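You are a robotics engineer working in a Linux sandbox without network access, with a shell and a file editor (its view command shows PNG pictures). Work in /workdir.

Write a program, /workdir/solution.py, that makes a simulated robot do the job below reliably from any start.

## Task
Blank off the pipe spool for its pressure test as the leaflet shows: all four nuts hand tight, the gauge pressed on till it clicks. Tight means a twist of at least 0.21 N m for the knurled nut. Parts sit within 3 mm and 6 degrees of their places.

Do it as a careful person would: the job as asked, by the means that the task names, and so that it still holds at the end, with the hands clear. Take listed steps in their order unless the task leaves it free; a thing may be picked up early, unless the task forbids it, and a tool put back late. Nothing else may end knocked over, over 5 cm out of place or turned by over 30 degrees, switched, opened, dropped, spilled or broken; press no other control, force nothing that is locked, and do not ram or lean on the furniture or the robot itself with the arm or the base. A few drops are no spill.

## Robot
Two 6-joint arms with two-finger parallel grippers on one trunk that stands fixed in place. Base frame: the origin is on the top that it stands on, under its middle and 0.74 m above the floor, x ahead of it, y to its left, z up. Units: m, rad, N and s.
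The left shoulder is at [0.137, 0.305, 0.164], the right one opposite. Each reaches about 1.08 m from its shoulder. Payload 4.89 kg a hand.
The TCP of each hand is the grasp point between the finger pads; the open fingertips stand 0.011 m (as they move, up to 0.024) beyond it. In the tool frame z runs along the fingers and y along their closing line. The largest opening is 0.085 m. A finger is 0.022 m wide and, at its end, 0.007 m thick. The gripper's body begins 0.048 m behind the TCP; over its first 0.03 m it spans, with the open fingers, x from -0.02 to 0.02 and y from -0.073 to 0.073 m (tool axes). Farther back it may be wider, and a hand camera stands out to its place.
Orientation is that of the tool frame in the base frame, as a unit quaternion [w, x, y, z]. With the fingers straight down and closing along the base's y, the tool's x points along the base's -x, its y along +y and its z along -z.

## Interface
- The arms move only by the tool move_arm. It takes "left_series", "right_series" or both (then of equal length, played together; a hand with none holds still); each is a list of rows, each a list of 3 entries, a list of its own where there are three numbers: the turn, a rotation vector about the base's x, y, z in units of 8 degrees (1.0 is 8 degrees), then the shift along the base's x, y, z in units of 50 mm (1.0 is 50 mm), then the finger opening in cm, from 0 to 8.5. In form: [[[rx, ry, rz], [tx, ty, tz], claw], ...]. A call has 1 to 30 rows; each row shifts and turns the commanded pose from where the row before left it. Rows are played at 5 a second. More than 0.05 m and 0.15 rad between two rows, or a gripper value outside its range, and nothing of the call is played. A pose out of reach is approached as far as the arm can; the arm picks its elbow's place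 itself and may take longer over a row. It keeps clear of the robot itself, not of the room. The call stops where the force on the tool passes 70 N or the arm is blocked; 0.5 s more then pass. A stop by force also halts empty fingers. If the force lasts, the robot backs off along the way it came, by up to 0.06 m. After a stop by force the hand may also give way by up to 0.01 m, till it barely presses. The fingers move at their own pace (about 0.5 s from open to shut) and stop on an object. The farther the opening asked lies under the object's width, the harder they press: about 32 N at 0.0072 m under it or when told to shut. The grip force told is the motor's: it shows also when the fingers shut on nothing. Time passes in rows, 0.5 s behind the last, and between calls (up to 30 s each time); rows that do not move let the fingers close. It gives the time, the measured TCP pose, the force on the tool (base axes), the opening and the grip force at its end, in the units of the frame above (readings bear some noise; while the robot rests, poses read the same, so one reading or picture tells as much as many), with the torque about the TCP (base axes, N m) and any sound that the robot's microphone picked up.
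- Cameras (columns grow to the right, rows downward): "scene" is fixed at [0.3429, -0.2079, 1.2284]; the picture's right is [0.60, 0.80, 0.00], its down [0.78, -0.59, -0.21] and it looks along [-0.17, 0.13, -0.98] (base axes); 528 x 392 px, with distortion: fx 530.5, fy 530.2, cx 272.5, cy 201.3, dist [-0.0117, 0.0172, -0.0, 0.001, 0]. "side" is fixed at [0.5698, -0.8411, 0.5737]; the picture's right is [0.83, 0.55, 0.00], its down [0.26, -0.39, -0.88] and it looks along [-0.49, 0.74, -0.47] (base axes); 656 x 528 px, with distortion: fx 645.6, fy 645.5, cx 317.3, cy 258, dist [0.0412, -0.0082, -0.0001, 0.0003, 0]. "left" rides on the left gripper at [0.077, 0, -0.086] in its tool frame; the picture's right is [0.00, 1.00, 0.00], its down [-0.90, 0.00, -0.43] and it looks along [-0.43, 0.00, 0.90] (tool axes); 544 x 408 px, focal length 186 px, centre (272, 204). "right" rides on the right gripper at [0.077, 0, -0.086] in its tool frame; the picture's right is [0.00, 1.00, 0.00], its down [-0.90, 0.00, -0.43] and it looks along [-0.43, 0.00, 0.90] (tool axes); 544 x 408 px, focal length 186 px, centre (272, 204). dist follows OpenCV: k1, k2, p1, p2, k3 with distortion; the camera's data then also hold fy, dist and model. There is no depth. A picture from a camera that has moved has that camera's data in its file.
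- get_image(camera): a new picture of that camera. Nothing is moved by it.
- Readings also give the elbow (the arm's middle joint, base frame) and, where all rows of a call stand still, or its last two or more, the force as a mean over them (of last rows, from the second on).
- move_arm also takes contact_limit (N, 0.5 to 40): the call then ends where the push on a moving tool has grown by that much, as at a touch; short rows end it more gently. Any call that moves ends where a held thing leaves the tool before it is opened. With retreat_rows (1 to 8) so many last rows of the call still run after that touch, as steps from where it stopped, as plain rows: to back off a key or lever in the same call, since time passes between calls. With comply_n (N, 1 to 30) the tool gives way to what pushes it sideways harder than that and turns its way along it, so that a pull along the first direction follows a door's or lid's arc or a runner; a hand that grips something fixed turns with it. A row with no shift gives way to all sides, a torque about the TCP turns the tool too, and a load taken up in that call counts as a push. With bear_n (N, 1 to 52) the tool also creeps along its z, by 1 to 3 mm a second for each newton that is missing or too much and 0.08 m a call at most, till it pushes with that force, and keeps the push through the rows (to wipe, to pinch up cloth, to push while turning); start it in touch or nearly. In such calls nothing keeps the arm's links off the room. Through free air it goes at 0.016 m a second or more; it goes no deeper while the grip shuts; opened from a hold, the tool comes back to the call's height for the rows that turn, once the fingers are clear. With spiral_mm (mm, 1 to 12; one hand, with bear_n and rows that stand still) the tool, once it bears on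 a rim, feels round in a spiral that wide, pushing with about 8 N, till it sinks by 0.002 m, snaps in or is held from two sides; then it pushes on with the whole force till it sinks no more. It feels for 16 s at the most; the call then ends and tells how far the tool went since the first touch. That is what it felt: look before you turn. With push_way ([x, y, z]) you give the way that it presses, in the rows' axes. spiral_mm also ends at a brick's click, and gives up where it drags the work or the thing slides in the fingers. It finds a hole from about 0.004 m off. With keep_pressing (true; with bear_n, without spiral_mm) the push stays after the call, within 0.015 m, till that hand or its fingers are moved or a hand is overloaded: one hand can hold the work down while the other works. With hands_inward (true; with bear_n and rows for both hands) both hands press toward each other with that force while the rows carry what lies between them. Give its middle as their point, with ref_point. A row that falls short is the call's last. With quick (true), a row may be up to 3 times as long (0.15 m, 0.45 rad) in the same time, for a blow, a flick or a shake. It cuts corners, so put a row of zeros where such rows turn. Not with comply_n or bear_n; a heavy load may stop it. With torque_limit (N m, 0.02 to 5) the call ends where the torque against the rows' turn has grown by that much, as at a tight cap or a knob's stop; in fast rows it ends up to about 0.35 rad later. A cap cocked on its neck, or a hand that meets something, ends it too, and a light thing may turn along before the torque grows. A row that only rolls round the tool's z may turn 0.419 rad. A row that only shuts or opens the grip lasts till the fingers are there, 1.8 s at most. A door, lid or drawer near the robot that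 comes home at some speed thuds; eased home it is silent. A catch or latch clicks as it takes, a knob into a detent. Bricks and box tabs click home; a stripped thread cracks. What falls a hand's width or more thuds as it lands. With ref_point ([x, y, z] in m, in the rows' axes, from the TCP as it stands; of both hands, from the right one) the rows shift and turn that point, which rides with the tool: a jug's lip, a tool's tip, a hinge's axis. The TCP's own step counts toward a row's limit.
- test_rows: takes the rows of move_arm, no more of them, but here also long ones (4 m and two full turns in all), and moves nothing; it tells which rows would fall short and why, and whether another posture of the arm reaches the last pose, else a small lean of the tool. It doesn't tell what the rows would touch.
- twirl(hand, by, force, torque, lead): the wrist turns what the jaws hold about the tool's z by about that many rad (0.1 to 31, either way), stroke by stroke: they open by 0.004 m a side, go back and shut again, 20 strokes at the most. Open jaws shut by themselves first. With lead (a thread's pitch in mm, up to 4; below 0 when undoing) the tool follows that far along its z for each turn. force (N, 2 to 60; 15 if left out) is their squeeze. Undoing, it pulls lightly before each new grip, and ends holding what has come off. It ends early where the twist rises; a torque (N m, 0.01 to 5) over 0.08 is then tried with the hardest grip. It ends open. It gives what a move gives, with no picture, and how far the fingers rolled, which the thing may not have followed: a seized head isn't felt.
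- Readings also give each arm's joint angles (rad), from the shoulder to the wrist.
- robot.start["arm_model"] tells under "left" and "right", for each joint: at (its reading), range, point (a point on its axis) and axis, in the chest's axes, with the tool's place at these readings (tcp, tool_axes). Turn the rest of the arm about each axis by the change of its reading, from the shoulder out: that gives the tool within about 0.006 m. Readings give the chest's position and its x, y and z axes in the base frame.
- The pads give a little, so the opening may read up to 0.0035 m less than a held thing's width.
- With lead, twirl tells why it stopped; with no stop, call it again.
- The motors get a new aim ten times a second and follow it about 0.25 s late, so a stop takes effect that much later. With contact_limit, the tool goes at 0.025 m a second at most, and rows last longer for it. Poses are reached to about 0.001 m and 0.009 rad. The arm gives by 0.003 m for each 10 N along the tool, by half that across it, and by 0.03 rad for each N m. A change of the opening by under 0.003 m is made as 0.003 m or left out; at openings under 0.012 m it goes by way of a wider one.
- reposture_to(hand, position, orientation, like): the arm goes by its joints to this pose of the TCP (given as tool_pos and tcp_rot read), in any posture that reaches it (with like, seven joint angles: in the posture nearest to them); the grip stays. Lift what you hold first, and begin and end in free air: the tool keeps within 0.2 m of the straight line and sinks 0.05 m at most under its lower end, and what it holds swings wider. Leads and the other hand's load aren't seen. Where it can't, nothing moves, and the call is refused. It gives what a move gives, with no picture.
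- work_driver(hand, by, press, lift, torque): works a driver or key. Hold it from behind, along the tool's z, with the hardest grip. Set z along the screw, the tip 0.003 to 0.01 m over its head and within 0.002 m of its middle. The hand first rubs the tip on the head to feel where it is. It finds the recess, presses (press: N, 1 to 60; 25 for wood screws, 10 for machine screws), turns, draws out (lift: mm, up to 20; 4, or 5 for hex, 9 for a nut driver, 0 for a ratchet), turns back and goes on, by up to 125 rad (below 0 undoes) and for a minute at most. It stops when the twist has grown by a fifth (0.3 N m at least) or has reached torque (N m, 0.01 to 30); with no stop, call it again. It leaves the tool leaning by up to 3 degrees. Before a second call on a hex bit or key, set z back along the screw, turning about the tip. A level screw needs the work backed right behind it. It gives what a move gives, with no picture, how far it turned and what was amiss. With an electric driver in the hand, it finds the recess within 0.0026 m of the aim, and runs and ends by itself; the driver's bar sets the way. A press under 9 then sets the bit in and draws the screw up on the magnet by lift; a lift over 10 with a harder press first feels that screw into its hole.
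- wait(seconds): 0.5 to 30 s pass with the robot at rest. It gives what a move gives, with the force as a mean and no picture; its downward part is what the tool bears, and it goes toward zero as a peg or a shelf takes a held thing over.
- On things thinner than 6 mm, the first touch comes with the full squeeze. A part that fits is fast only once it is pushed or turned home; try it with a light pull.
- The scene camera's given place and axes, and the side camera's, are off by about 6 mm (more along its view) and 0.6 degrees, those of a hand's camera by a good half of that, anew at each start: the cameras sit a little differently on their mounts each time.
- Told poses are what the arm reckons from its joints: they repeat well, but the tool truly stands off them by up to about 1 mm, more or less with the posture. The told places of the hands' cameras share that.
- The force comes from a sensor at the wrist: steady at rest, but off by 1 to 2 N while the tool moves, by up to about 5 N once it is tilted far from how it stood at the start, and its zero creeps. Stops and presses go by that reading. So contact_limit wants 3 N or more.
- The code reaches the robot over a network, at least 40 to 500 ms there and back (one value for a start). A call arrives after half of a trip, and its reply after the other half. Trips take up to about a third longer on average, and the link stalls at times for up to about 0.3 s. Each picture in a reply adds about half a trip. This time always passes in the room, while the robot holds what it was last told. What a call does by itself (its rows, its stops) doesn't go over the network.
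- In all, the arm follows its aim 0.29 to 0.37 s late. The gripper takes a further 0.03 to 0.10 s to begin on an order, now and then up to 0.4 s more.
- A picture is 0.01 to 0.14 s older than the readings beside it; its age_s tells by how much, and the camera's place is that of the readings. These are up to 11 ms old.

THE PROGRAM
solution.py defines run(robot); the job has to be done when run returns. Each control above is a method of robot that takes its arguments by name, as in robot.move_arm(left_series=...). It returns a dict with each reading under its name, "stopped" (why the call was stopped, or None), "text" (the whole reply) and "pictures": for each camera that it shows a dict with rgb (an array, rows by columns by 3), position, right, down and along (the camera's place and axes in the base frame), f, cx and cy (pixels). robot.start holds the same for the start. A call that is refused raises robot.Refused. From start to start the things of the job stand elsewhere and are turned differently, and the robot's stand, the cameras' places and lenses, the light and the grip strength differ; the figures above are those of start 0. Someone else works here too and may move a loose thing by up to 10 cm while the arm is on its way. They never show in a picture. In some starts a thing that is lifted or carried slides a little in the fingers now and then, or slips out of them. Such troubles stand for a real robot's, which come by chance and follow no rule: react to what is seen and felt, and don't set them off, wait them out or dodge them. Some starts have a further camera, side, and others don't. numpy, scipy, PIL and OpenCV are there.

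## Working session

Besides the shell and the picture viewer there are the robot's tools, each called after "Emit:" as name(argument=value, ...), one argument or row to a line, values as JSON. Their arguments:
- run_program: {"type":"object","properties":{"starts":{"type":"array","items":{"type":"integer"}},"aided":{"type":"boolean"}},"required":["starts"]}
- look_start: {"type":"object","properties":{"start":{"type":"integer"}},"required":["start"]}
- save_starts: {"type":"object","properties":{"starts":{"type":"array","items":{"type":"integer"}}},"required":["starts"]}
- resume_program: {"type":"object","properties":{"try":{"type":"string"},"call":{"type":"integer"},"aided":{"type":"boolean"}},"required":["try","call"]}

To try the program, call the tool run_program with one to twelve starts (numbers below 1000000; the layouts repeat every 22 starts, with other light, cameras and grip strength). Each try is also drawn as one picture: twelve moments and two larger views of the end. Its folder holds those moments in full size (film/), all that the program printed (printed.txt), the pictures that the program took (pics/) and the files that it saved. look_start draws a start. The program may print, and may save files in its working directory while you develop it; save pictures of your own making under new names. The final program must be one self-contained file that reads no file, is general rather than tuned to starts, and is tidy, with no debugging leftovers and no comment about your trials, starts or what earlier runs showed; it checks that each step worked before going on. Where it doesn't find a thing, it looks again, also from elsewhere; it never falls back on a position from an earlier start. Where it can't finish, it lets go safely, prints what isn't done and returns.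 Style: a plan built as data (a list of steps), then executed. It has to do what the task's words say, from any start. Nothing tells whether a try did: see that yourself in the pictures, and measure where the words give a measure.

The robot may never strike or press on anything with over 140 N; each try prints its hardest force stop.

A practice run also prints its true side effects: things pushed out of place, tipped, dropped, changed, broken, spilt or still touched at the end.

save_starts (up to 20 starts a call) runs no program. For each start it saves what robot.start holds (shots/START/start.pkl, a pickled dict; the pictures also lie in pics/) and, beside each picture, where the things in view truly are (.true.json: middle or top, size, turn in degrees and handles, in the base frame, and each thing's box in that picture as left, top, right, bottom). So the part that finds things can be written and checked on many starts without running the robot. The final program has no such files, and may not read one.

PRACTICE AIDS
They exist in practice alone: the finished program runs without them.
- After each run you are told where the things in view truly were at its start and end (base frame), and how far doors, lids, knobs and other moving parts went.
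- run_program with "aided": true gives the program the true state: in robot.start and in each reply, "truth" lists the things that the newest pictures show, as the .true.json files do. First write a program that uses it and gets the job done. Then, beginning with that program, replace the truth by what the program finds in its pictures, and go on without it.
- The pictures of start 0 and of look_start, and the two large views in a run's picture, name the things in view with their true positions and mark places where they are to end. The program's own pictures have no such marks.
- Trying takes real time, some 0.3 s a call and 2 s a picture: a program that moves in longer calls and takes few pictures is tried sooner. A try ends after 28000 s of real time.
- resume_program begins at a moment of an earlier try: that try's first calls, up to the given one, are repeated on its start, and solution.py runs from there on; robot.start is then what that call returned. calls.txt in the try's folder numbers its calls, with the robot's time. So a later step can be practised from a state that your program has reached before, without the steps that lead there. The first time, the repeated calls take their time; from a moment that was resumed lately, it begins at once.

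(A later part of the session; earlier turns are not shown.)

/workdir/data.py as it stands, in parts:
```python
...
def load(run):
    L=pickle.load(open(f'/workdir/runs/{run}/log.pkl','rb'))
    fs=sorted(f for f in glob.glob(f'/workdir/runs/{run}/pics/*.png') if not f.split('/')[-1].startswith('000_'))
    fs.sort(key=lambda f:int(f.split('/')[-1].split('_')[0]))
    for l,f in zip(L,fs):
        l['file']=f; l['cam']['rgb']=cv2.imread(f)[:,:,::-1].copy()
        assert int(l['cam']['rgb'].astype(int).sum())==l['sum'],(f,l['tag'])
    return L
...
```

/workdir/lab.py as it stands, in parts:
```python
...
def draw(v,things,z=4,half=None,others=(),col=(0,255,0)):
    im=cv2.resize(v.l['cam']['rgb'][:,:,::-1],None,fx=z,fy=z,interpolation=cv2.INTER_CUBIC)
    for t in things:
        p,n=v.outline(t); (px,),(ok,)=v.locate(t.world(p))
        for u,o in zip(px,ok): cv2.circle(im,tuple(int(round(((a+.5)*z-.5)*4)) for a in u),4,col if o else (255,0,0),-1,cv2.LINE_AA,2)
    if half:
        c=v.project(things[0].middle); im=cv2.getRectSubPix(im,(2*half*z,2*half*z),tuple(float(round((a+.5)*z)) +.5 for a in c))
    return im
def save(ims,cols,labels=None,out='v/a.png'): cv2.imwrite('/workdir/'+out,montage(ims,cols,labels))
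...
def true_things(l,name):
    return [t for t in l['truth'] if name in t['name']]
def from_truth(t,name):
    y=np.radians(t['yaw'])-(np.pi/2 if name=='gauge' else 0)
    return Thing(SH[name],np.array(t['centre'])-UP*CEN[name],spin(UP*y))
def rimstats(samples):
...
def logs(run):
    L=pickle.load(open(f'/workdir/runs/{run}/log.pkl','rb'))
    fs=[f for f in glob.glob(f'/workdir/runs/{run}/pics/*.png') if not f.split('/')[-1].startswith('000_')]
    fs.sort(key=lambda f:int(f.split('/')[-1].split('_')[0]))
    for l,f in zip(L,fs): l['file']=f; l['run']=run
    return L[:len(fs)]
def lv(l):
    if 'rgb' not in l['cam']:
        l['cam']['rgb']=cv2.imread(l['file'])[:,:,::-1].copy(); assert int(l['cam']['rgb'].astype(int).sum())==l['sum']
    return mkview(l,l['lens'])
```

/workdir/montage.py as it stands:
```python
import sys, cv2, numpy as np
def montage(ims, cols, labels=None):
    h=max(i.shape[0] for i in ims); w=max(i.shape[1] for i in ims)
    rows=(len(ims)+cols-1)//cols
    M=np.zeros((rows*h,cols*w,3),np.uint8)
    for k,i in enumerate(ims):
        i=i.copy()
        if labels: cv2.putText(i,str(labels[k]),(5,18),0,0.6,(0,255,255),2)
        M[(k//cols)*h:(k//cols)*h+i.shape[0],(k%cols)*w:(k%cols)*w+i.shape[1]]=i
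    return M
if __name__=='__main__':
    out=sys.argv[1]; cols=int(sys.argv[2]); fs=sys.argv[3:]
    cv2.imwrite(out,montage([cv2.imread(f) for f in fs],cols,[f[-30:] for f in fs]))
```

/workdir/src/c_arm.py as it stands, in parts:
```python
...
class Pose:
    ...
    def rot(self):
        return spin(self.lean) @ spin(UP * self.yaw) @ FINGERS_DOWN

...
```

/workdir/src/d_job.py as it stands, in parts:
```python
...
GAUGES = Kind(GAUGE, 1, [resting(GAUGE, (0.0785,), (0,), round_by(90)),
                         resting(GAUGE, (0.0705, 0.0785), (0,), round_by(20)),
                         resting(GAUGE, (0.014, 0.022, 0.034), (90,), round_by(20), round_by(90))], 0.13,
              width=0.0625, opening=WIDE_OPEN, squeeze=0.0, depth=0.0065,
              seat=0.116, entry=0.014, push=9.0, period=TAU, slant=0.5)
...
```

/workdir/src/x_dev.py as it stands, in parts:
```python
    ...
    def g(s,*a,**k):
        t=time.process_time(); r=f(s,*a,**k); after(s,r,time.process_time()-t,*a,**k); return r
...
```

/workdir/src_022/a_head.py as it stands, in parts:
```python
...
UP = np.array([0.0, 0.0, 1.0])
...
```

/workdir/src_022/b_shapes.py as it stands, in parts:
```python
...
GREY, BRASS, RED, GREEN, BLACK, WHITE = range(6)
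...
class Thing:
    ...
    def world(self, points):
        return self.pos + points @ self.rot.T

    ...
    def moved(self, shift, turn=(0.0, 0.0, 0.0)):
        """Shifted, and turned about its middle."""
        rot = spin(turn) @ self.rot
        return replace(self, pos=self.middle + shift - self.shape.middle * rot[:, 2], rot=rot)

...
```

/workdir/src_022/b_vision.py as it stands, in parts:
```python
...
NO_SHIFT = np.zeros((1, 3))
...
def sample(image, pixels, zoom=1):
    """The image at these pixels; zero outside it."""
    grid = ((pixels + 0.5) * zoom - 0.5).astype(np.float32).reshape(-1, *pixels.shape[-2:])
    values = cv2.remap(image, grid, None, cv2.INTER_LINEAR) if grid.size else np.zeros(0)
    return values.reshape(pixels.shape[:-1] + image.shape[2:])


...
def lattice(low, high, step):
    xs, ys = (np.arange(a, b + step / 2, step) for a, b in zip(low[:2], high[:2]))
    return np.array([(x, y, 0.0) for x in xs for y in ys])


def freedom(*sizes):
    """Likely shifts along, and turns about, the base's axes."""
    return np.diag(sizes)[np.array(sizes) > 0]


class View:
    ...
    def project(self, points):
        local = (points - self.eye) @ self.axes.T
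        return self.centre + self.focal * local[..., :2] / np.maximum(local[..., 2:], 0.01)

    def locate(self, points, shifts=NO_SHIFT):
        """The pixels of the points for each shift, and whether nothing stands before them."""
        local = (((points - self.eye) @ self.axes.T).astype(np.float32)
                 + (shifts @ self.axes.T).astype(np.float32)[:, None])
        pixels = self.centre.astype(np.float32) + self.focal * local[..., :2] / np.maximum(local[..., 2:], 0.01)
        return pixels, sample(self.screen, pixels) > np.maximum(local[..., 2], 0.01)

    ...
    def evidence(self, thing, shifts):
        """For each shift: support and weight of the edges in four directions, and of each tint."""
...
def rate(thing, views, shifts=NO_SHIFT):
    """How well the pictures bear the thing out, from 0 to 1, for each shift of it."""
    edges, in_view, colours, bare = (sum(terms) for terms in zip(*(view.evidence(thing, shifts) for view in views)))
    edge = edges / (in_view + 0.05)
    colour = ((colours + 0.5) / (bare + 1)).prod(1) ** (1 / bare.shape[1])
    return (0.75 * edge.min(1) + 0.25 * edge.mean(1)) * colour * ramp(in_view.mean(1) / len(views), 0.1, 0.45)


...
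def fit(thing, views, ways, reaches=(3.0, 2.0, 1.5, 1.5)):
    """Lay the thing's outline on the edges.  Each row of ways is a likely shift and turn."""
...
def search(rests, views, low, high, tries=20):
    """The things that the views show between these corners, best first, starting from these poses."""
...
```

Emit:
run_program(
  starts=[3,20,21,1,2,4,6,8,10,11],
  aided=true,
)

```text
start 3: the program ran to its end; ended at 844 s after 574 calls; force stops 0; side effects: none; picture: runs/027_start3/film.png
truly, at the start (base frame, m): fibre gasket middle [0.085, -0.29, 0.018], turned 90.0 degrees; test cover middle [0.281, -0.211, 0.023], turned 83.0 degrees; thick washer middle [0.227, 0.087, 0.021], turned 90.0 degrees; thick washer middle [0.205, 0.152, 0.016], turned 90.0 degrees; thick washer middle [0.227, 0.211, 0.021], turned 90.0 degrees; thick washer middle [0.2, 0.27, 0.011], turned 97.0 degrees; knurled nut middle [0.154, 0.095, 0.02], turned 101.0 degrees; knurled nut middle [0.151, 0.163, 0.02], turned 95.0 degrees; knurled nut middle [0.113, 0.255, 0.02], turned 72.0 degrees; knurled nut middle [0.164, 0.221, 0.02], turned 95.0 degrees; pressure gauge middle [0.101, 0.15, 0.059], turned 90.0 degrees
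truly, at the end (base frame, m): fibre gasket middle [0.151, -0.08, 0.083], turned 90.0 degrees; test cover middle [0.15, -0.08, 0.107], turned 90.0 degrees; thick washer middle [0.185, -0.044, 0.099], turned -61.0 degrees; thick washer middle [0.186, -0.115, 0.099], turned -91.0 degrees; thick washer middle [0.115, -0.116, 0.099], turned 15.0 degrees; thick washer middle [0.115, -0.045, 0.099], turned 3.0 degrees; knurled nut middle [0.185, -0.045, 0.123], turned 176.0 degrees; knurled nut middle [0.114, -0.115, 0.123], turned -53.0 degrees; knurled nut middle [0.185, -0.115, 0.123], turned 169.0 degrees; knurled nut middle [0.115, -0.045, 0.123], turned 52.0 degrees; pressure gauge middle [0.15, -0.08, 0.165], turned 90.0 degrees; leaflet middle [-0.194, -0.141, 0.133], turned 79.0 degrees
lay the gasket on: injected drop
put washer 2 on: injected drop
Done.

start 20: the program ran to its end; ended at 1154 s after 667 calls; force stops 0; side effects: none; picture: runs/027_start20/film.png
truly, at the start (base frame, m): fibre gasket middle [0.215, 0.293, 0.018], turned -97.0 degrees; test cover middle [0.028, 0.191, 0.023], turned -73.0 degrees; thick washer middle [0.073, -0.087, 0.021], turned -90.0 degrees; thick washer middle [0.073, -0.149, 0.021], turned -90.0 degrees; thick washer middle [0.073, -0.211, 0.021], turned -90.0 degrees; thick washer middle [0.073, -0.273, 0.021], turned -90.0 degrees; knurled nut middle [0.127, -0.097, 0.02], turned -87.0 degrees; knurled nut middle [0.147, -0.146, 0.02], turned -93.0 degrees; knurled nut middle [0.19, -0.229, 0.02], turned -72.0 degrees; knurled nut middle [0.122, -0.243, 0.02], turned -87.0 degrees; pressure gauge middle [0.199, -0.15, 0.059], turned -90.0 degrees; leaflet middle [0.43, 0.178, 0.133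], turned -85.0 degrees
truly, at the end (base frame, m): fibre gasket middle [0.149, 0.08, 0.083], turned -97.0 degrees; test cover middle [0.15, 0.081, 0.107], turned -90.0 degrees; thick washer middle [0.185, 0.116, 0.099], turned -7.0 degrees; thick washer middle [0.115, 0.045, 0.099], turned 82.0 degrees; thick washer middle [0.115, 0.116, 0.099], turned -90.0 degrees; thick washer middle [0.185, 0.045, 0.099], turned -171.0 degrees; knurled nut middle [0.185, 0.115, 0.123], turned -139.0 degrees; knurled nut middle [0.115, 0.045, 0.123], turned -51.0 degrees; knurled nut middle [0.115, 0.115, 0.123], turned -179.0 degrees; knurled nut middle [0.185, 0.045, 0.123], turned 164.0 degrees; pressure gauge middle [0.12, -0.173, 0.022], turned -94.0 degrees; leaflet middle [0.43, 0.178, 0.133], turned -85.0 degrees
put the cover on: injected drop
set the gauge on: the gauge does not go on
set the gauge on: the gauge is not where it was
set the gauge on: the gauge is not where it was
set the gauge on: the gauge is not where it was
set the gauge on: injected drop
set the gauge on: there is no room for the hand
set the gauge on: there is no room for the hand
Not done: set the gauge on; press the gauge home

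start 21: the program ran to its end; ended at 1253 s after 789 calls; force stops 0; side effects: none; picture: runs/027_start21/film.png
truly, at the start (base frame, m): fibre gasket middle [0.215, 0.29, 0.018], turned -90.0 degrees; test cover middle [0.032, 0.21, 0.023], turned -65.0 degrees; thick washer middle [0.073, -0.087, 0.021], turned -90.0 degrees; thick washer middle [0.073, -0.149, 0.021], turned -90.0 degrees; thick washer middle [0.073, -0.211, 0.021], turned -90.0 degrees; thick washer middle [0.073, -0.273, 0.021], turned -90.0 degrees; knurled nut middle [0.144, -0.092, 0.02], turned -92.0 degrees; knurled nut middle [0.136, -0.161, 0.02], turned -109.0 degrees; knurled nut middle [0.175, -0.22, 0.02], turned -107.0 degrees; knurled nut middle [0.123, -0.258, 0.02], turned -80.0 degrees; pressure gauge middle [0.199, -0.15, 0.059], turned -90.0 degrees; leaflet middle [0.436, -0.053, 0.133], turned -72.0 degrees
truly, at the end (base frame, m): fibre gasket middle [0.15, 0.081, 0.083], turned -67.0 degrees; test cover middle [0.15, 0.081, 0.107], turned -90.0 degrees; thick washer middle [0.185, 0.045, 0.099], turned 72.0 degrees; thick washer middle [0.185, 0.116, 0.099], turned -6.0 degrees; thick washer middle [0.114, 0.045, 0.099], turned 44.0 degrees; thick washer middle [0.114, 0.116, 0.099], turned -8.0 degrees; knurled nut middle [0.185, 0.115, 0.123], turned -159.0 degrees; knurled nut middle [0.115, 0.045, 0.123], turned -60.0 degrees; knurled nut middle [0.115, 0.115, 0.123], turned 149.0 degrees; knurled nut middle [0.185, 0.045, 0.123], turned 82.0 degrees; pressure gauge middle [0.15, 0.081, 0.165], turned -89.0 degrees; leaflet middle [0.436, -0.053, 0.133], turned -72.0 degrees
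lay the gasket on: injected drop
put washer 1 on: injected drop
put washer 1 on: the hand met something on its way down to the washer
put washer 4 on: the hand met something on its way down to the washer
put washer 4 on: the hand met something on its way down to the washer
put washer 4 on: the hand met something on its way down to the washer
put washer 4 on: the hand met something on its way down to the washer
put washer 4 on: the hand met something on its way down to the washer
Done.

start 1: the program ran to its end; ended at 535 s after 355 calls; force stops 0; side effects: none; picture: runs/027_start1/film.png
truly, at the start (base frame, m): fibre gasket middle [0.215, 0.29, 0.018], turned -90.0 degrees; test cover middle [0.044, 0.244, 0.023], turned -63.0 degrees; thick washer middle [0.073, -0.087, 0.021], turned -90.0 degrees; thick washer middle [0.073, -0.148, 0.021], turned -92.0 degrees; thick washer middle [0.073, -0.211, 0.021], turned -90.0 degrees; thick washer middle [0.073, -0.273, 0.021], turned -90.0 degrees; knurled nut middle [0.139, -0.092, 0.02], turned -90.0 degrees; knurled nut middle [0.148, -0.141, 0.02], turned -101.0 degrees; knurled nut middle [0.135, -0.211, 0.02], turned -69.0 degrees; knurled nut middle [0.137, -0.267, 0.02], turned -100.0 degrees; pressure gauge middle [0.199, -0.15, 0.059], turned -90.0 degrees; leaflet middle [0.424, -0.036, 0.133], turned -101.0 degrees
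truly, at the end (base frame, m): fibre gasket middle [0.149, 0.081, 0.083], turned -89.0 degrees; test cover middle [0.002, 0.311, 0.023], turned -63.0 degrees; thick washer middle [0.073, -0.087, 0.021], turned -90.0 degrees; thick washer middle [0.073, -0.148, 0.021], turned -92.0 degrees; thick washer middle [0.073, -0.211, 0.021], turned -90.0 degrees; thick washer middle [0.073, -0.273, 0.021], turned -90.0 degrees; knurled nut middle [0.139, -0.092, 0.02], turned -90.0 degrees; knurled nut middle [0.148, -0.141, 0.02], turned -101.0 degrees; knurled nut middle [0.135, -0.211, 0.02], turned -69.0 degrees; knurled nut middle [0.137, -0.267, 0.02], turned -100.0 degrees; pressure gauge middle [0.199, -0.15, 0.059], turned -90.0 degrees
lay the gasket on: injected drop
put the cover on: the cover is not where it was
put the cover on: there is no room for the hand
put the cover on: there is no room for the hand
put the cover on: there is no room for the hand
put the cover on: there is no room for the hand
put the cover on: there is no room for the hand
put the cover on: the fingers did not get the cover
get clear: the right arm was held up: it fell short
Not done: put the cover on; put washer 1 on; put washer 2 on; put washer 3 on; put washer 4 on; put nut 1 on; put nut 2 on; put nut 3 on; put nut 4 on; see which way the gauge is to face; set the gauge on; press the gauge home

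start 2: the program ran to its end; ended at 1415 s after 848 calls; force stops 0; side effects: none; picture: runs/027_start2/film.png
truly, at the start (base frame, m): fibre gasket middle [0.089, -0.286, 0.018], turned 90.0 degrees; test cover middle [0.255, -0.262, 0.023], turned 118.0 degrees; thick washer middle [0.227, 0.087, 0.021], turned 90.0 degrees; thick washer middle [0.227, 0.149, 0.021], turned 90.0 degrees; thick washer middle [0.186, 0.218, 0.011], turned 111.0 degrees; thick washer middle [0.227, 0.273, 0.021], turned 90.0 degrees; knurled nut middle [0.147, 0.102, 0.02], turned 89.0 degrees; knurled nut middle [0.161, 0.165, 0.02], turned 90.0 degrees; knurled nut middle [0.127, 0.223, 0.02], turned 89.0 degrees; knurled nut middle [0.15, 0.271, 0.02], turned 86.0 degrees; pressure gauge middle [0.101, 0.15, 0.059], turned 90.0 degrees
truly, at the end (base frame, m): fibre gasket middle [0.15, -0.08, 0.083], turned 90.0 degrees; test cover middle [0.149, -0.08, 0.107], turned 90.0 degrees; thick washer middle [0.185, -0.045, 0.099], turned 38.0 degrees; thick washer middle [0.114, -0.115, 0.099], turned -173.0 degrees; thick washer middle [0.114, -0.044, 0.099], turned 59.0 degrees; thick washer middle [0.185, -0.116, 0.099], turned -90.0 degrees; knurled nut middle [0.185, -0.044, 0.123], turned 170.0 degrees; knurled nut middle [0.115, -0.115, 0.123], turned -33.0 degrees; knurled nut middle [0.115, -0.045, 0.123], turned -180.0 degrees; knurled nut middle [0.185, -0.115, 0.123], turned -127.0 degrees; pressure gauge middle [0.149, -0.08, 0.165], turned 90.0 degrees; leaflet middle [-0.192, -0.017, 0.133], turned 83.0 degrees
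put nut 4 on: the nut does not go on
put nut 4 on: injected drop
put nut 4 on: the nut is not where it was
put nut 4 on: the nut is not where it was
put nut 4 on: the nut is not upright
Done.

start 4: the program ran to its end; ended at 1139 s after 693 calls; force stops 0; side effects: none; picture: runs/027_start4/film.png
truly, at the start (base frame, m): fibre gasket middle [0.089, -0.293, 0.018], turned 93.0 degrees; test cover middle [0.238, -0.358, 0.023], turned 82.0 degrees; thick washer middle [0.227, 0.087, 0.021], turned 90.0 degrees; thick washer middle [0.227, 0.149, 0.021], turned 90.0 degrees; thick washer middle [0.197, 0.208, 0.011], turned 98.0 degrees; thick washer middle [0.227, 0.273, 0.021], turned 90.0 degrees; knurled nut middle [0.165, 0.101, 0.02], turned 94.0 degrees; knurled nut middle [0.159, 0.15, 0.02], turned 83.0 degrees; knurled nut middle [0.107, 0.237, 0.02], turned 93.0 degrees; knurled nut middle [0.18, 0.269, 0.02], turned 87.0 degrees; pressure gauge middle [0.101, 0.15, 0.059], turned 90.0 degrees
truly, at the end (base frame, m): fibre gasket middle [0.15, -0.079, 0.083], turned -1.0 degrees; test cover middle [0.15, -0.081, 0.107], turned 90.0 degrees; thick washer middle [0.185, -0.045, 0.099], turned 31.0 degrees; thick washer middle [0.115, -0.116, 0.099], turned -174.0 degrees; thick washer middle [0.115, -0.045, 0.099], turned 60.0 degrees; thick washer middle [0.185, -0.116, 0.099], turned -136.0 degrees; knurled nut middle [0.185, -0.045, 0.123], turned -175.0 degrees; knurled nut middle [0.185, -0.115, 0.123], turned -172.0 degrees; knurled nut middle [0.115, -0.115, 0.123], turned -83.0 degrees; knurled nut middle [0.115, -0.045, 0.123], turned 10.0 degrees; pressure gauge middle [0.15, -0.081, 0.165], turned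 90.0 degrees; leaflet middle [-0.178, -0.061, 0.133], turned 83.0 degrees
lay the gasket on: injected drop
lay the gasket on: the hand met something on its way down to the gasket
lay the gasket on: the left arm was held up: stopped in row 4 (left hand): the held thing left the tool; the commanded pose is now the measured one
lay the gasket on: the left arm was held up: stopped in row 7 (left hand): the held thing left the tool; the commanded pose is now the measured one
put nut 2 on: injected drop
Done.

start 6: the program ran to its end; ended at 968 s after 652 calls; force stops 0; side effects: none; picture: runs/027_start6/film.png
truly, at the start (base frame, m): fibre gasket middle [0.085, -0.29, 0.018], turned 90.0 degrees; test cover middle [0.273, -0.23, 0.023], turned 92.0 degrees; thick washer middle [0.227, 0.087, 0.021], turned 90.0 degrees; thick washer middle [0.227, 0.149, 0.021], turned 90.0 degrees; thick washer middle [0.227, 0.211, 0.021], turned 90.0 degrees; thick washer middle [0.183, 0.266, 0.011], turned 108.0 degrees; knurled nut middle [0.159, 0.096, 0.02], turned 104.0 degrees; knurled nut middle [0.155, 0.149, 0.02], turned 93.0 degrees; knurled nut middle [0.17, 0.213, 0.02], turned 72.0 degrees; knurled nut middle [0.114, 0.251, 0.02], turned 98.0 degrees; pressure gauge middle [0.101, 0.15, 0.059], turned 90.0 degrees
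truly, at the end (base frame, m): fibre gasket middle [0.15, -0.08, 0.083], turned 91.0 degrees; test cover middle [0.15, -0.081, 0.107], turned 90.0 degrees; thick washer middle [0.185, -0.045, 0.099], turned 30.0 degrees; thick washer middle [0.115, -0.116, 0.099], turned -166.0 degrees; thick washer middle [0.115, -0.045, 0.099], turned 46.0 degrees; thick washer middle [0.186, -0.116, 0.099], turned -153.0 degrees; knurled nut middle [0.185, -0.045, 0.123], turned -166.0 degrees; knurled nut middle [0.115, -0.115, 0.123], turned -43.0 degrees; knurled nut middle [0.115, -0.045, 0.123], turned 29.0 degrees; knurled nut middle [0.185, -0.115, 0.123], turned 148.0 degrees; pressure gauge middle [0.15, -0.081, 0.165], turned 90.0 degrees; leaflet middle [-0.216, -0.05, 0.133], turned 86.0 degrees
lay the gasket on: injected drop
put nut 4 on: injected drop
Done.

start 8: the program ran to its end; ended at 813 s after 555 calls; force stops 0; side effects: none; picture: runs/027_start8/film.png
truly, at the start (base frame, m): fibre gasket middle [0.215, 0.29, 0.018], turned -90.0 degrees; test cover middle [0.018, 0.237, 0.023], turned -107.0 degrees; thick washer middle [0.073, -0.087, 0.021], turned -90.0 degrees; thick washer middle [0.122, -0.204, 0.011], turned -98.0 degrees; thick washer middle [0.073, -0.211, 0.021], turned -90.0 degrees; thick washer middle [0.073, -0.273, 0.021], turned -90.0 degrees; knurled nut middle [0.144, -0.089, 0.02], turned -94.0 degrees; knurled nut middle [0.152, -0.155, 0.02], turned -78.0 degrees; knurled nut middle [0.19, -0.235, 0.02], turned -106.0 degrees; knurled nut middle [0.123, -0.264, 0.02], turned -94.0 degrees; pressure gauge middle [0.199, -0.15, 0.059], turned -90.0 degrees; leaflet middle [0.451, 0.073, 0.133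], turned -109.0 degrees
truly, at the end (base frame, m): test cover middle [0.149, 0.081, 0.107], turned -90.0 degrees; thick washer middle [0.185, 0.116, 0.099], turned 55.0 degrees; thick washer middle [0.114, 0.045, 0.099], turned -90.0 degrees; thick washer middle [0.115, 0.116, 0.099], turned 174.0 degrees; thick washer middle [0.185, 0.045, 0.099], turned -164.0 degrees; knurled nut middle [0.185, 0.115, 0.123], turned 69.0 degrees; knurled nut middle [0.115, 0.045, 0.123], turned -31.0 degrees; knurled nut middle [0.115, 0.115, 0.123], turned 143.0 degrees; knurled nut middle [0.185, 0.045, 0.123], turned -2.0 degrees; pressure gauge middle [0.149, 0.081, 0.165], turned -90.0 degrees; leaflet middle [0.451, 0.073, 0.133], turned -109.0 degrees
put the cover on: injected drop
put nut 1 on: injected drop
Done.

start 10: the program ran to its end; ended at 2450 s after 1370 calls; force stops 0; side effects: none; picture: runs/027_start10/film.png
truly, at the start (base frame, m): fibre gasket middle [0.215, 0.285, 0.018], turned -89.0 degrees; test cover middle [0.039, 0.236, 0.023], turned -79.0 degrees; thick washer middle [0.073, -0.087, 0.021], turned -90.0 degrees; thick washer middle [0.073, -0.149, 0.021], turned -90.0 degrees; thick washer middle [0.108, -0.22, 0.011], turned -99.0 degrees; thick washer middle [0.073, -0.273, 0.021], turned -90.0 degrees; knurled nut middle [0.147, -0.098, 0.02], turned -83.0 degrees; knurled nut middle [0.137, -0.155, 0.02], turned -88.0 degrees; knurled nut middle [0.172, -0.22, 0.02], turned -116.0 degrees; knurled nut middle [0.123, -0.274, 0.02], turned -92.0 degrees; pressure gauge middle [0.199, -0.15, 0.059], turned -90.0 degrees; leaflet middle [0.457, 0.157, 0.133], turned -88.0 degrees
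truly, at the end (base frame, m): fibre gasket middle [0.149, 0.081, 0.083], turned 74.0 degrees; test cover middle [0.149, 0.081, 0.107], turned -90.0 degrees; thick washer middle [0.185, 0.045, 0.099], turned -137.0 degrees; thick washer middle [0.185, 0.116, 0.099], turned -34.0 degrees; thick washer middle [0.114, 0.045, 0.099], turned 161.0 degrees; thick washer middle [0.114, 0.116, 0.099], turned -7.0 degrees; knurled nut middle [0.185, 0.115, 0.123], turned -147.0 degrees; knurled nut middle [0.185, 0.045, 0.123], turned -163.0 degrees; knurled nut middle [0.115, 0.045, 0.123], turned -113.0 degrees; knurled nut middle [0.115, 0.115, 0.123], turned -81.0 degrees; pressure gauge middle [0.149, 0.081, 0.165], turned -88.0 degrees; leaflet middle [0.457, 0.157, 0.133], turned -88.0 degrees
lay the gasket on: injected drop
lay the gasket on: the gasket does not go on
lay the gasket on: the right arm was held up: stopped in row 4 (right hand): the held thing left the tool; the commanded pose is now the measured one
lay the gasket on: the right arm was held up: stopped in row 7 (right hand): the held thing left the tool; the commanded pose is now the measured one
lay the gasket on: the right arm was held up: stopped in row 5 (right hand): the held thing left the tool; the commanded pose is now the measured one
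lay the gasket on: the right arm was held up: stopped in row 7 (right hand): the held thing left the tool; the commanded pose is now the measured one
put washer 1 on: the left arm was held up: stopped in row 5 (left hand): the held thing left the tool; the commanded pose is now the measured one
put washer 1 on: the washer is not where it was
put washer 2 on: the washer is not where it was
put washer 2 on: the washer is not where it was
put washer 4 on: the washer is not where it was
put washer 4 on: the washer is not where it was
put washer 4 on: the washer is not where it was
put washer 4 on: the washer is not where it was
put washer 4 on: the washer is not where it was
put nut 2 on: the left arm was held up: stopped in row 5 (left hand): the held thing left the tool; the commanded pose is now the measured one
put nut 3 on: injected drop
put nut 4 on: the nut does not go on
set the gauge on: the gauge does not go on
Done.

start 11: the program ran to its end; ended at 896 s after 608 calls; force stops 0; side effects: none; picture: runs/027_start11/film.png
truly, at the start (base frame, m): fibre gasket middle [0.218, 0.289, 0.018], turned -85.0 degrees; test cover middle [0.051, 0.218, 0.023], turned -81.0 degrees; thick washer middle [0.073, -0.087, 0.021], turned -90.0 degrees; thick washer middle [0.073, -0.149, 0.021], turned -90.0 degrees; thick washer middle [0.073, -0.211, 0.021], turned -90.0 degrees; thick washer middle [0.073, -0.273, 0.021], turned -90.0 degrees; knurled nut middle [0.126, -0.091, 0.02], turned -84.0 degrees; knurled nut middle [0.128, -0.164, 0.02], turned -94.0 degrees; knurled nut middle [0.164, -0.222, 0.02], turned -67.0 degrees; knurled nut middle [0.133, -0.273, 0.02], turned -90.0 degrees; pressure gauge middle [0.199, -0.15, 0.059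], turned -90.0 degrees; leaflet middle [0.395, 0.149, 0.133], turned -89.0 degrees
truly, at the end (base frame, m): fibre gasket middle [0.15, 0.081, 0.083], turned -172.0 degrees; test cover middle [0.149, 0.081, 0.107], turned 0.0 degrees; thick washer middle [0.185, 0.116, 0.099], turned -15.0 degrees; thick washer middle [0.116, 0.044, 0.099], turned 179.0 degrees; thick washer middle [0.115, 0.116, 0.099], turned 173.0 degrees; thick washer middle [0.185, 0.045, 0.099], turned -165.0 degrees; knurled nut middle [0.185, 0.116, 0.123], turned -54.0 degrees; knurled nut middle [0.115, 0.045, 0.123], turned -31.0 degrees; knurled nut middle [0.115, 0.115, 0.123], turned -153.0 degrees; knurled nut middle [0.185, 0.045, 0.123], turned 108.0 degrees; pressure gauge middle [0.149, 0.081, 0.165], turned 90.0 degrees; leaflet middle [0.395, 0.149, 0.133], turned -89.0 degrees
lay the gasket on: injected drop
put the cover on: the cover is not where it was
put nut 1 on: injected drop
Done.
```

```bash
cd /workdir && grep -A30 "see which" runs/027_start11/say.txt | grep -v push | cut -c1-150; echo; grep -A60 "see which" runs/027_start20/say.txt | cut -c1-190
```

```text
 818/ 840 see which way the gauge is to face
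 818/ 840   nipple [0.0041 0.     2.6802 0.    ]
 818/ 840 set the gauge on
 836/ 869   scan #90 11.0s gauge(0.1982 -0.1495 0.0785 t0 y-2 s0.25)
 836/ 869   close gauge(0.1982 -0.1495 0.0785 t0 y-2 s0.25) err [-0.8  0.5  0. ] true tilt 0 yaw -90.0
 852/ 876   feel 0.085 False [ 0.1978 -0.1496  0.085 ] y-3.17 l0 [ 0.1 -0.5  0.1]
 854/ 878   grip 0.0 0.0629
 862/ 885   held #91 [ 0.9 -0.   5.6] tw 0 s0.18 err [-0.2  0.3  1.1] true tilt 0 yaw 91.0
 866/ 890   feel 0.1871 True [0.1508 0.0809 0.1929] y-0.02 l0 [ 0.5 -0.7 -1.9]
 868/ 892   grip 0.085 0.0852
 876/ 898   shows #93 True gauge(0.1485 0.0803 0.1850 t0 y179 s0.25) err [-0.7 -0.1  0. ] true tilt 0 yaw 90.0
 876/ 898 press the gauge home
 882/ 901   feel 0.193 False [0.1493 0.0809 0.193 ] y-3.14 l-0 [ 0.2 -0.3  0.6]
 884/ 904   grip 0.0 0.0629
 888/ 909     heard: snap
 890/ 913   feel 0.1984 True [0.1492 0.0811 0.1925] y-3.14 l-0 [ 0.5  1.9 -0.4]
 891/ 915   grip 0.0709 0.0715
 892/ 915 stand clear
 893/ 916   grip 0.0795 0.0797

 775/ 809 see which way the gauge is to face
 775/ 809   nipple [2.1000e-02 0.0000e+00 1.0129e+00 1.0000e-04]
 775/ 809 set the gauge on
 795/ 842   scan #75 10.8s gauge(0.1995 -0.1500 0.0784 t0 y179 s0.26)
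 795/ 842   close gauge(0.1995 -0.1500 0.0784 t0 y179 s0.26) err [ 0.5  0.  -0.1] true tilt 0 yaw -90.0
 812/ 851   feel 0.0849 False [ 0.1998 -0.1501  0.0846] y-3.15 l0 [-0.1  0.1  0.5]
 814/ 853   grip 0.0 0.0629
 820/ 859   held #76 [-3.2 -0.  10.4] tw -0 s0.24 err [-1.7 -0.  -3.3] true tilt 0 yaw -90.0
 826/ 864   feel 0.1919 False [0.1534 0.08   0.1934] y-3.15 l0 [-0.7 -0.3  2.6]
 826/ 864 !! Trouble('the gauge does not go on') @ ['put_on', 'seat'] [0.1534 0.08   0.1934] y-3.15 l0
 826/ 864 get clear
 837/ 874   feel 0.0615 True [ 0.2566 -0.0204  0.0772] y-0.00 l1 [-0.1  0.2 -1.3]
 839/ 875   grip 0.085 0.0853
 840/ 876 set the gauge on
 849/ 883   shows #78 False gauge(0.1511 0.0832 0.1858 t0 y179 s0.02) err [-107.7  101.9  116. ] true tilt 0 yaw 90.0
 869/ 906   scan #81 7.2s
 869/ 906 !! Trouble('the gauge is not where it was') @ ['put_on', 'fetch', 'pick', 'pick', 'close_up'] [ 0.26   -0.0209  0.142 ] y-0.00 l0
 869/ 906 get clear
 878/ 909   grip 0.085 0.0853
 879/ 910 set the gauge on
 888/ 916   shows #83 False gauge(0.1509 0.0834 0.1862 t0 y180 s0.02) err [-107.7  101.9  116. ] true tilt 0 yaw 90.0
 899/ 957   scan #85 25.7s gauge(0.2585 -0.0196 0.0706 t0 y-179 s0.27) peg(0.0729 -0.2103 0.0160 t0 y0 s0.46) peg(0.0731 -0.0862 0.0160 t0 y0 s0.44) peg(0.0732 -0.1481 0.0160 t0 y0 s0.38) pe
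 946/ 992   scan #88 7.7s
 946/ 992 !! Trouble('the gauge is not where it was') @ ['put_on', 'fetch', 'pick', 'pick', 'close_up'] [ 0.2592 -0.0195  0.1464] y0.02 l0
 946/ 992 get clear
 956/ 996   grip 0.085 0.0853
 957/ 996 set the gauge on
 966/1004   shows #90 False gauge(0.1509 0.0833 0.1860 t0 y180 s0.02) err [-107.7  101.9  116. ] true tilt 0 yaw 90.0
 977/1017   scan #92 3.4s gauge(0.2579 -0.0220 0.0735 t1 y1 s0.26) peg(0.0730 -0.2103 0.0160 t0 y0 s0.44) peg(0.0734 -0.0862 0.0160 t0 y0 s0.42) peg(0.0733 -0.1482 0.0160 t0 y0 s0.38) peg(0.
1002/1041   scan #95 7.4s
1002/1041 !! Trouble('the gauge is not where it was') @ ['put_on', 'fetch', 'pick', 'pick', 'close_up'] [ 0.2581 -0.0223  0.1492] y0.02 l0
1002/1041 get clear
1011/1046   grip 0.085 0.0853
1012/1047 set the gauge on
1021/1054   shows #97 False gauge(0.1511 0.0836 0.1862 t0 y180 s0.02) err [-107.7  101.9  116. ] true tilt 0 yaw 90.0
1032/1063   scan #99 3.3s gauge(0.2581 -0.0213 0.0729 t1 y1 s0.27) peg(0.0728 -0.2104 0.0160 t0 y0 s0.46) peg(0.0732 -0.0861 0.0160 t0 y0 s0.44) peg(0.0730 -0.1483 0.0160 t0 y0 s0.39) peg(0.
1057/1086   scan #102 7.0s gauge(0.2579 -0.0210 0.0705 t0 y-178 s0.14)
1057/1086   close gauge(0.2579 -0.0210 0.0705 t0 y-178 s0.14) err [-0.1 -0.   0. ] true tilt 0 yaw 90.0
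1071/1092   feel 0.077 False [ 0.2575 -0.0219  0.0768] y0.03 l0 [-0.4 -0.1  1. ]
1073/1093   grip 0.0 0.0629
1082/1100   grip 0.0 0.0
1082/1100   INJECTED DROP at [0.2132 0.0201 0.1739] y0.03 l0
1082/1100 !! Trouble('injected drop') @ ['put_on', 'fetch', 'pick', 'pick', 'lift', 'fall'] [0.2132 0.0201 0.1739] y0.03 l0
1082/1100 get clear
1084/1100   grip 0.085 0.0853
1085/1101 set the gauge on
1094/1107   shows #104 False gauge(0.1509 0.0834 0.1853 t0 y180 s0.02) err [ 30.3 253.9 145. ] true tilt 90 yaw -94.0
1105/1274   scan #106 159.4s gauge(-0.0744 -0.0551 0.0340 t90 y-114 s0.19) peg(0.0726 -0.2103 0.0160 t0 y0 s0.44) peg(0.0730 -0.0862 0.0160 t0 y0 s0.43) peg(0.0723 -0.2722 0.0160 t0 y-0 s0.2
1105/1275 !! Trouble('there is no room for the hand') @ ['put_on', 'fetch', 'pick', 'pick', 'close_up', 'look_from', 'choose'] [ 0.1503 -0.21    0.2203] y0.00 l-0
1105/1275 get clear
1136/1289   grip 0.085 0.0853
1138/1290 set the gauge on
1147/1297   shows #108 False gauge(0.1510 0.0833 0.1859 t0 y179 s0.02) err [ 30.3 253.9 145. ] true tilt 90 yaw -94.0
1147/1298 !! Trouble('there is no room for the hand') @ ['put_on', 'fetch', 'pick', 'pick', 'close_up', 'look_from', 'choose'] [0.1502 0.081  0.2616] y-2.25 l0
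1147/1298 get clear
1149/1299   grip 0.085 0.0853
1150/1300 stand clear
1152/1300   grip 0.085 0.0853
```

```bash
cd /workdir && grep -A60 -m1 "put the cover" runs/027_start1/say.txt | cut -c1-200 | head -50
```

```text
 224/ 229 put the cover on
 246/ 249   scan #22 1.7s
 246/ 249 !! Trouble('the cover is not where it was') @ ['put_on', 'fetch', 'pick', 'pick', 'close_up'] [0.0432 0.2444 0.0958] y2.03 l-0
 246/ 249 get clear
 249/ 250   grip 0.068 0.068
 250/ 251 put the cover on
 260/ 259   shows #24 False cover(0.1476 0.0799 0.1027 t0 y1 s0.00) err [ 147.5 -230.3   84. ] true tilt 0 yaw -63.0
 271/ 327   scan #26 31.4s cover(0.0020 0.3118 0.0212 t0 y27 s0.35)
 321/ 355   scan #29 2.0s cover(0.0020 0.3117 0.0208 t0 y27 s0.45)
 321/ 355   close cover(0.0020 0.3117 0.0208 t0 y27 s0.46) err [ 0.   0.7 -0.2] true tilt 0 yaw -63.0
 321/ 361 !! Trouble('there is no room for the hand') @ ['put_on', 'fetch', 'pick', 'pick', 'choose'] [-0.0225  0.2585  0.0954] y-0.42 l-0
 321/ 361 get clear
 328/ 362   grip 0.068 0.068
 330/ 362 put the cover on
 339/ 370   shows #31 False cover(0.1495 0.0802 0.1057 t0 y-1 s0.00) err [ 147.5 -230.3   84. ] true tilt 0 yaw -63.0
 359/ 388   scan #34 1.9s cover(0.0021 0.3114 0.0209 t0 y27 s0.46)
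 359/ 388   close cover(0.0021 0.3114 0.0209 t0 y27 s0.46) err [ 0.1  0.4 -0.1] true tilt 0 yaw -63.0
 359/ 394 !! Trouble('there is no room for the hand') @ ['put_on', 'fetch', 'pick', 'pick', 'choose'] [-0.023   0.2584  0.0956] y-0.43 l0
 359/ 394 get clear
 366/ 395   grip 0.068 0.068
 368/ 396 put the cover on
 377/ 404   shows #36 False cover(0.1485 0.0787 0.1034 t0 y-1 s0.00) err [ 147.5 -230.3   84. ] true tilt 0 yaw -63.0
 397/ 423   scan #39 2.0s cover(0.0020 0.3113 0.0210 t0 y27 s0.44)
 397/ 423   close cover(0.0020 0.3113 0.0210 t0 y27 s0.44) err [-0.   0.3 -0. ] true tilt 0 yaw -63.0
 397/ 429 !! Trouble('there is no room for the hand') @ ['put_on', 'fetch', 'pick', 'pick', 'choose'] [-0.0221  0.2587  0.0956] y-0.43 l-0
 397/ 429 get clear
 404/ 430   grip 0.068 0.068
 406/ 431 put the cover on
 415/ 440   shows #41 False cover(0.1491 0.0797 0.1022 t0 y-1 s0.00) err [ 147.5 -230.3   84. ] true tilt 0 yaw -63.0
 434/ 460   scan #44 2.1s cover(0.0020 0.3113 0.0210 t0 y27 s0.44)
 434/ 460   close cover(0.0020 0.3113 0.0209 t0 y27 s0.45) err [ 0.   0.3 -0.1] true tilt 0 yaw -63.0
 434/ 465 !! Trouble('there is no room for the hand') @ ['put_on', 'fetch', 'pick', 'pick', 'choose'] [-0.024   0.2575  0.136 ] y-0.42 l0
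 434/ 465 get clear
 442/ 466   grip 0.068 0.068
 443/ 467 put the cover on
 452/ 475   shows #46 False cover(0.1487 0.0795 0.1027 t0 y-1 s0.00) err [ 147.5 -230.3   84. ] true tilt 0 yaw -63.0
 474/ 494   scan #49 2.1s cover(0.0021 0.3115 0.0210 t0 y27 s0.44)
 474/ 494   close cover(0.0021 0.3115 0.0210 t0 y27 s0.44) err [ 0.1  0.5 -0. ] true tilt 0 yaw -63.0
 474/ 500 !! Trouble('there is no room for the hand') @ ['put_on', 'fetch', 'pick', 'pick', 'choose'] [-0.0226  0.2546  0.0961] y-0.43 l0
 474/ 500 get clear
 482/ 501   grip 0.068 0.068
 483/ 502 put the cover on
 492/ 511   shows #51 False cover(0.1490 0.0803 0.1051 t0 y-1 s0.00) err [ 147.5 -230.3   84. ] true tilt 0 yaw -63.0
 512/ 529   scan #54 2.3s cover(0.0021 0.3114 0.0209 t0 y27 s0.45)
 512/ 529   close cover(0.0021 0.3114 0.0209 t0 y27 s0.45) err [ 0.1  0.4 -0.1] true tilt 0 yaw -63.0
 526/ 540   feel 0.0364 False [-0.0043  0.3079  0.0917] y0.47 l-24 [-1.2  0.1  0.9]
 528/ 541   grip 0.0 0.0
 528/ 541 !! Trouble('the fingers did not get the cover') @ ['put_on', 'fetch', 'pick', 'pick'] [-0.0043  0.3079  0.0918] y0.47 l-24
 528/ 541 get clear
 529/ 542   grip 0.008 0.008
```

```bash
cd /workdir && cat > t.py <<'EOF'
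from lab import *
ims=[];lab=[]
for run,idx in (('027_start11',(88,89,90,91,92,93)),('027_start20',(73,74,75,79,80,81))):
    L=logs(run)
    for i in idx:
        l=L[i]; v=lv(l); tt=true_things(l,'gauge')
        if not tt: print(run,i,'no truth'); continue
        t=from_truth(tt[0],'gauge'); f=t.moved(0,UP*np.pi)
        a,b=rate(t,[v])[0],rate(f,[v])[0]
        im=cv2.resize(l['cam']['rgb'][:,:,::-1],None,fx=2,fy=2,interpolation=cv2.INTER_CUBIC); c=v.project(t.middle)
        ims.append(cv2.getRectSubPix(im,(300,300),(float(c[0]*2),float(c[1]*2)))); lab.append('%s %d %.2f/%.2f'%(run[4:],i,a,b))
save(ims,6,lab)
EOF
python t.py
```

```text
(no output)
```

View /workdir/v/a.png

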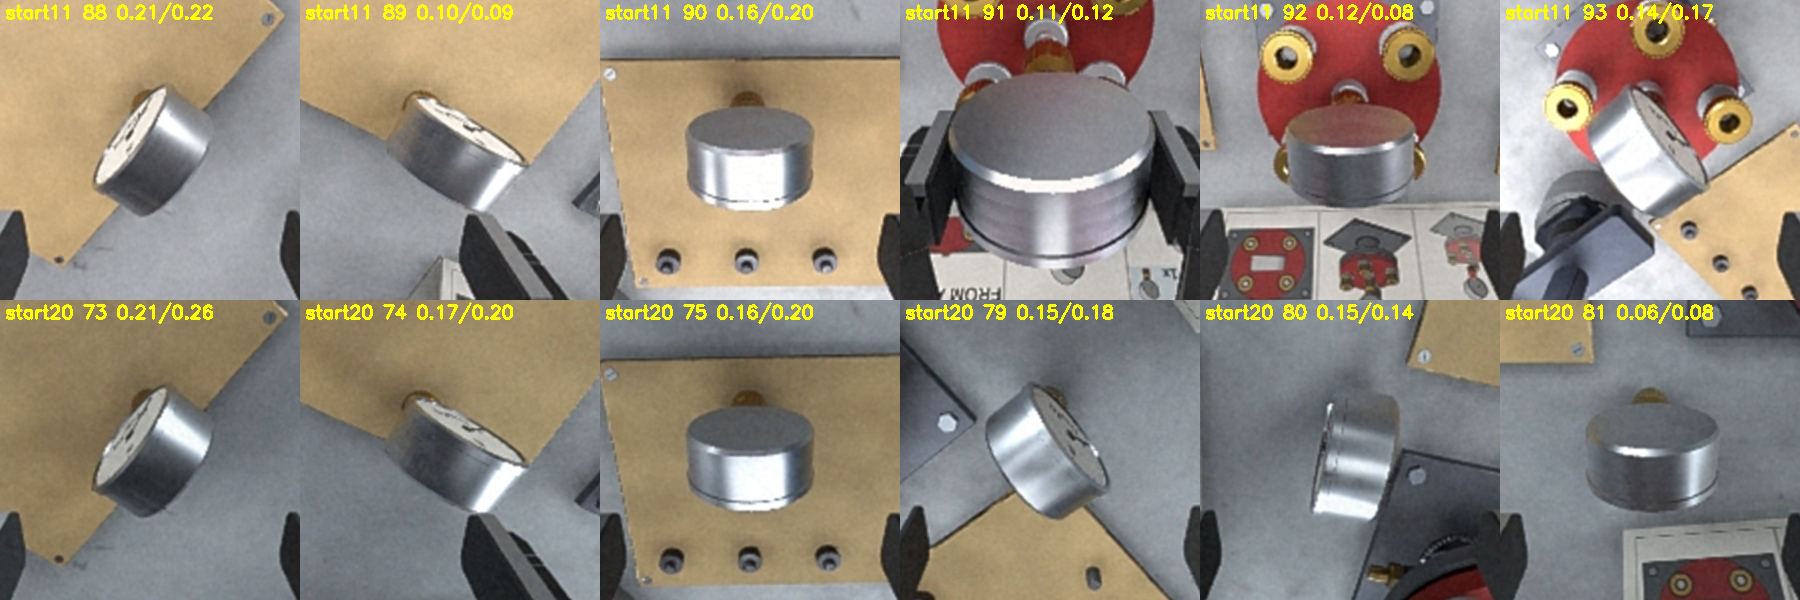

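```bash
cd /workdir && cat > gdata.py <<'EOF'
from lab import *
G=[]
for d in sorted(glob.glob('runs/02[0257]_start*')):
    run=d.split('/')[1]
    try: L=logs(run)
    except Exception as e: continue
    for i,l in enumerate(L):
        if not l['truth'] or not l['lens'].any(): continue
        tt=true_things(l,'gauge')
        if not tt: continue
        t=tt[0]; e=np.array(l['cam']['position']); dist=np.linalg.norm(e-t['centre'])
        if 'gauge' in l['tag'] and dist<0.3:
            G.append((run,i,dist,t['tilt'],t['yaw'],np.array(t['centre']),l['gap']))
pickle.dump(G,open('gauge_views.pkl','wb')); print(len(G), sum(g[3]>5 for g in G))
EOF
python gdata.py; cat > t.py <<'EOF'
from lab import *
G=pickle.load(open('gauge_views.pkl','rb')); C={}
DISC=np.array([(0.0135,y,0.0705+z) for y,z,_ in lattice((-.021,-.021),(.021,.021),0.002) if np.hypot(y,z)<0.021])
S=[];rows=[];E=[]
for run,i,dist,tilt,yaw,c,gap in G:
    if tilt>3: continue
    if run not in C: C={run:logs(run)}
    l=C[run][i]; v=lv(l); t=from_truth(true_things(l,'gauge')[0],'gauge')
    t=fit(t,[v],freedom(.001,.001,.001,0,0,.02),(2.,1.5))
    e,iv,co,ba=v.evidence(t,NO_SHIFT); E.append(np.r_[dist,t.score,(e/(iv+.05))[0],((co+.5)/(ba+1))[0]])
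    if len(S)<90: S.append((v,t))
    for k,tt in enumerate((t,t.moved(0,UP*np.pi))):
        sl=(v.eye-tt.middle)@tt.rot[:,0]/np.linalg.norm(v.eye-tt.middle)
        (px,),(fr,)=v.locate(tt.world(DISC))
        if sl>0.1 and fr.mean()>0.5:
            r=np.linalg.norm(sample(v.ridges,px,2),axis=-1)[fr]
            rows.append((k,sl,dist,r.mean(),sample(v.colours[WHITE],px)[fr].mean()))
    del l['cam']['rgb']
rows=np.array(rows);E=np.array(E)
print('dist score edges4 colours(grey,brass,white)'); print(np.percentile(E,[5,25,50,75],axis=0))
for k in (0,1):
    for lo,hi in ((.1,.2),(.2,.3),(.3,.45),(.45,1)):
        r=rows[(rows[:,0]==k)&(rows[:,1]>lo)&(rows[:,1]<=hi)]
        if len(r): print(['dial','back'][k],lo,len(r),np.percentile(r[:,3],[0,10,50,90,100]),np.percentile(r[:,4],[0,10,50,90,100]))
rimstats(S)
EOF
python t.py
```

```text
148 1
dist score edges4 colours(grey,brass,white)
[[0.14 0.1  0.18 0.21 0.21 0.21 0.66 0.13 0.5 ]
 [0.2  0.15 0.27 0.29 0.27 0.28 0.88 0.27 0.7 ]
 [0.2  0.18 0.31 0.37 0.36 0.34 0.96 0.47 0.86]
 [0.2  0.25 0.35 0.43 0.48 0.41 0.98 0.58 0.94]]
dial 0.1 4 [0.34 0.34 0.35 0.36 0.36] [0.44 0.47 0.6  0.73 0.77]
dial 0.2 17 [0.18 0.19 0.2  0.23 0.24] [0.94 0.98 0.99 1.   1.  ]
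dial 0.3 46 [0.15 0.16 0.19 0.2  0.22] [0.97 0.98 0.99 1.   1.  ]
dial 0.45 25 [0.11 0.12 0.13 0.16 0.2 ] [0.93 0.94 0.97 0.99 1.  ]
back 0.1 2 [0.2  0.21 0.28 0.34 0.35] [0.09 0.13 0.25 0.38 0.41]
back 0.2 26 [0.03 0.03 0.06 0.11 0.12] [0.   0.16 0.37 0.58 0.86]
back 0.3 16 [0.02 0.02 0.07 0.1  0.14] [0.   0.   0.84 0.99 0.99]
back 0.45 6 [0.01 0.01 0.04 0.08 0.1 ] [0.47 0.66 0.89 0.97 0.98]
  R=0.0120 limb 0.0015       n/view   8.0  w 0.30  dR +0.23 dz +0.00  mad 0.49 px
  R=0.0120 z=0.0015          n/view  11.6  w 0.55  dR -0.41 dz +0.25  mad 0.37 px
  R=0.0120 z=0.0340          n/view   3.8  w 0.55  dR +0.36 dz +2.20  mad 0.52 px
  R=0.0280 z=0.0139          n/view  72.1  w 0.68  dR +0.08 dz -0.12  mad 0.34 px
  R=0.0305 limb -0.0128      n/view  16.0  w 0.47  dR +0.05 dz -0.00  mad 0.37 px
  R=0.0305 z=-0.0128         n/view  29.6  w 0.45  dR -0.11 dz +0.06  mad 0.49 px
  R=0.0305 z=0.0128          n/view  39.6  w 0.60  dR +0.09 dz -0.04  mad 0.55 px
```

```bash
cd /workdir && cat > t.py <<'EOF'
from lab import *
G=pickle.load(open('gauge_views.pkl','rb')); C={}
def disc(R): return np.array([(0.0135,y,0.0705+z) for y,z,_ in lattice((-R,-R),(R,R),0.001) if np.hypot(y,z)<R])
rows=[];rng=np.random.default_rng(0); ims=[]
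for run,i,dist,tilt,yaw,c,gap in G:
    if tilt>3: continue
    if run not in C: C={run:logs(run)}
    l=C[run][i]; v=lv(l); t=from_truth(true_things(l,'gauge')[0],'gauge').moved(rng.normal(0,.0007,3))
    for k,tt in enumerate((t,t.moved(0,UP*np.pi))):
        sl=(v.eye-tt.middle)@tt.rot[:,0]/np.linalg.norm(v.eye-tt.middle); row=[k,sl,dist]
        for R in (.012,.018):
            (px,),(fr,)=v.locate(tt.world(disc(R)))
            if sl>0.15 and fr.mean()>0.5:
                e=np.sqrt(np.linalg.norm(sample(v.edges,px,2),axis=-1)[fr]); row+=[e.mean(),np.percentile(e,90)]
        if len(row)==7: rows.append(row)
    del l['cam']['rgb']
rows=np.array(rows); np.set_printoptions(precision=3)
for k in (0,1):
    for lo,hi in ((.15,.2),(.2,.3),(.3,.45),(.45,1)):
        r=rows[(rows[:,0]==k)&(rows[:,1]>lo)&(rows[:,1]<=hi)]
        if len(r): print(['dial','back'][k],lo,len(r),*[np.percentile(r[:,j],[0,50,100]) for j in range(3,7)])
EOF
python t.py
```

```text
dial 0.2 17 [0.11  0.145 0.269] [0.224 0.32  0.565] [0.09  0.125 0.203] [0.2   0.284 0.448]
dial 0.3 47 [0.075 0.134 0.285] [0.21  0.371 0.666] [0.057 0.103 0.2  ] [0.148 0.263 0.54 ]
dial 0.45 24 [0.062 0.097 0.195] [0.237 0.352 0.588] [0.057 0.084 0.147] [0.173 0.278 0.55 ]
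back 0.15 1 [0.016 0.016 0.016] [0.022 0.022 0.022] [0.022 0.022 0.022] [0.045 0.045 0.045]
back 0.2 26 [0.007 0.014 0.021] [0.012 0.021 0.035] [0.007 0.016 0.037] [0.012 0.027 0.107]
back 0.3 16 [0.006 0.013 0.026] [0.009 0.021 0.044] [0.006 0.013 0.024] [0.01  0.022 0.041]
back 0.45 6 [0.005 0.009 0.017] [0.008 0.015 0.028] [0.005 0.009 0.017] [0.008 0.015 0.029]
```

```bash
cd /workdir && cat > t.py <<'EOF'
from lab import *
L=logs('027_start20'); ims=[]
V=[lv(L[i]) for i in (105,106)]
print(true_things(L[106],'gauge'))
c=np.array([.12,-.173,0]); t0=time.time()
R=search(GAUGES.rests[2],V,c-.039,c+.039,20); print(time.time()-t0,[(t.middle*1000,np.degrees(t.tilt),t.score) for t in R])
for v in V:
    e,iv,co,ba=v.evidence(R[0],NO_SHIFT); print((e/(iv+.05))[0],((co+.5)/(ba+1))[0])
    ims.append(draw(v,R[:1],2)[:610])
save(ims,2)
EOF
python t.py
```

```text
[{'name': 'pressure gauge', 'centre': [0.12, -0.173, 0.022], 'size': [0.063, 0.028, 0.102], 'yaw': -94.0, 'tilt': 90, 'foot_top_z': [0.008, 0.036]}]
3.5409557819366455 [(array([ 138.21, -171.02,   -4.97]), np.float64(89.99999999999999), 0.0770361779260449)]
[0.13 0.12 0.13 0.14] [0.65 0.27 0.96]
[0.2  0.13 0.07 0.14] [0.67 0.83 0.87]
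```

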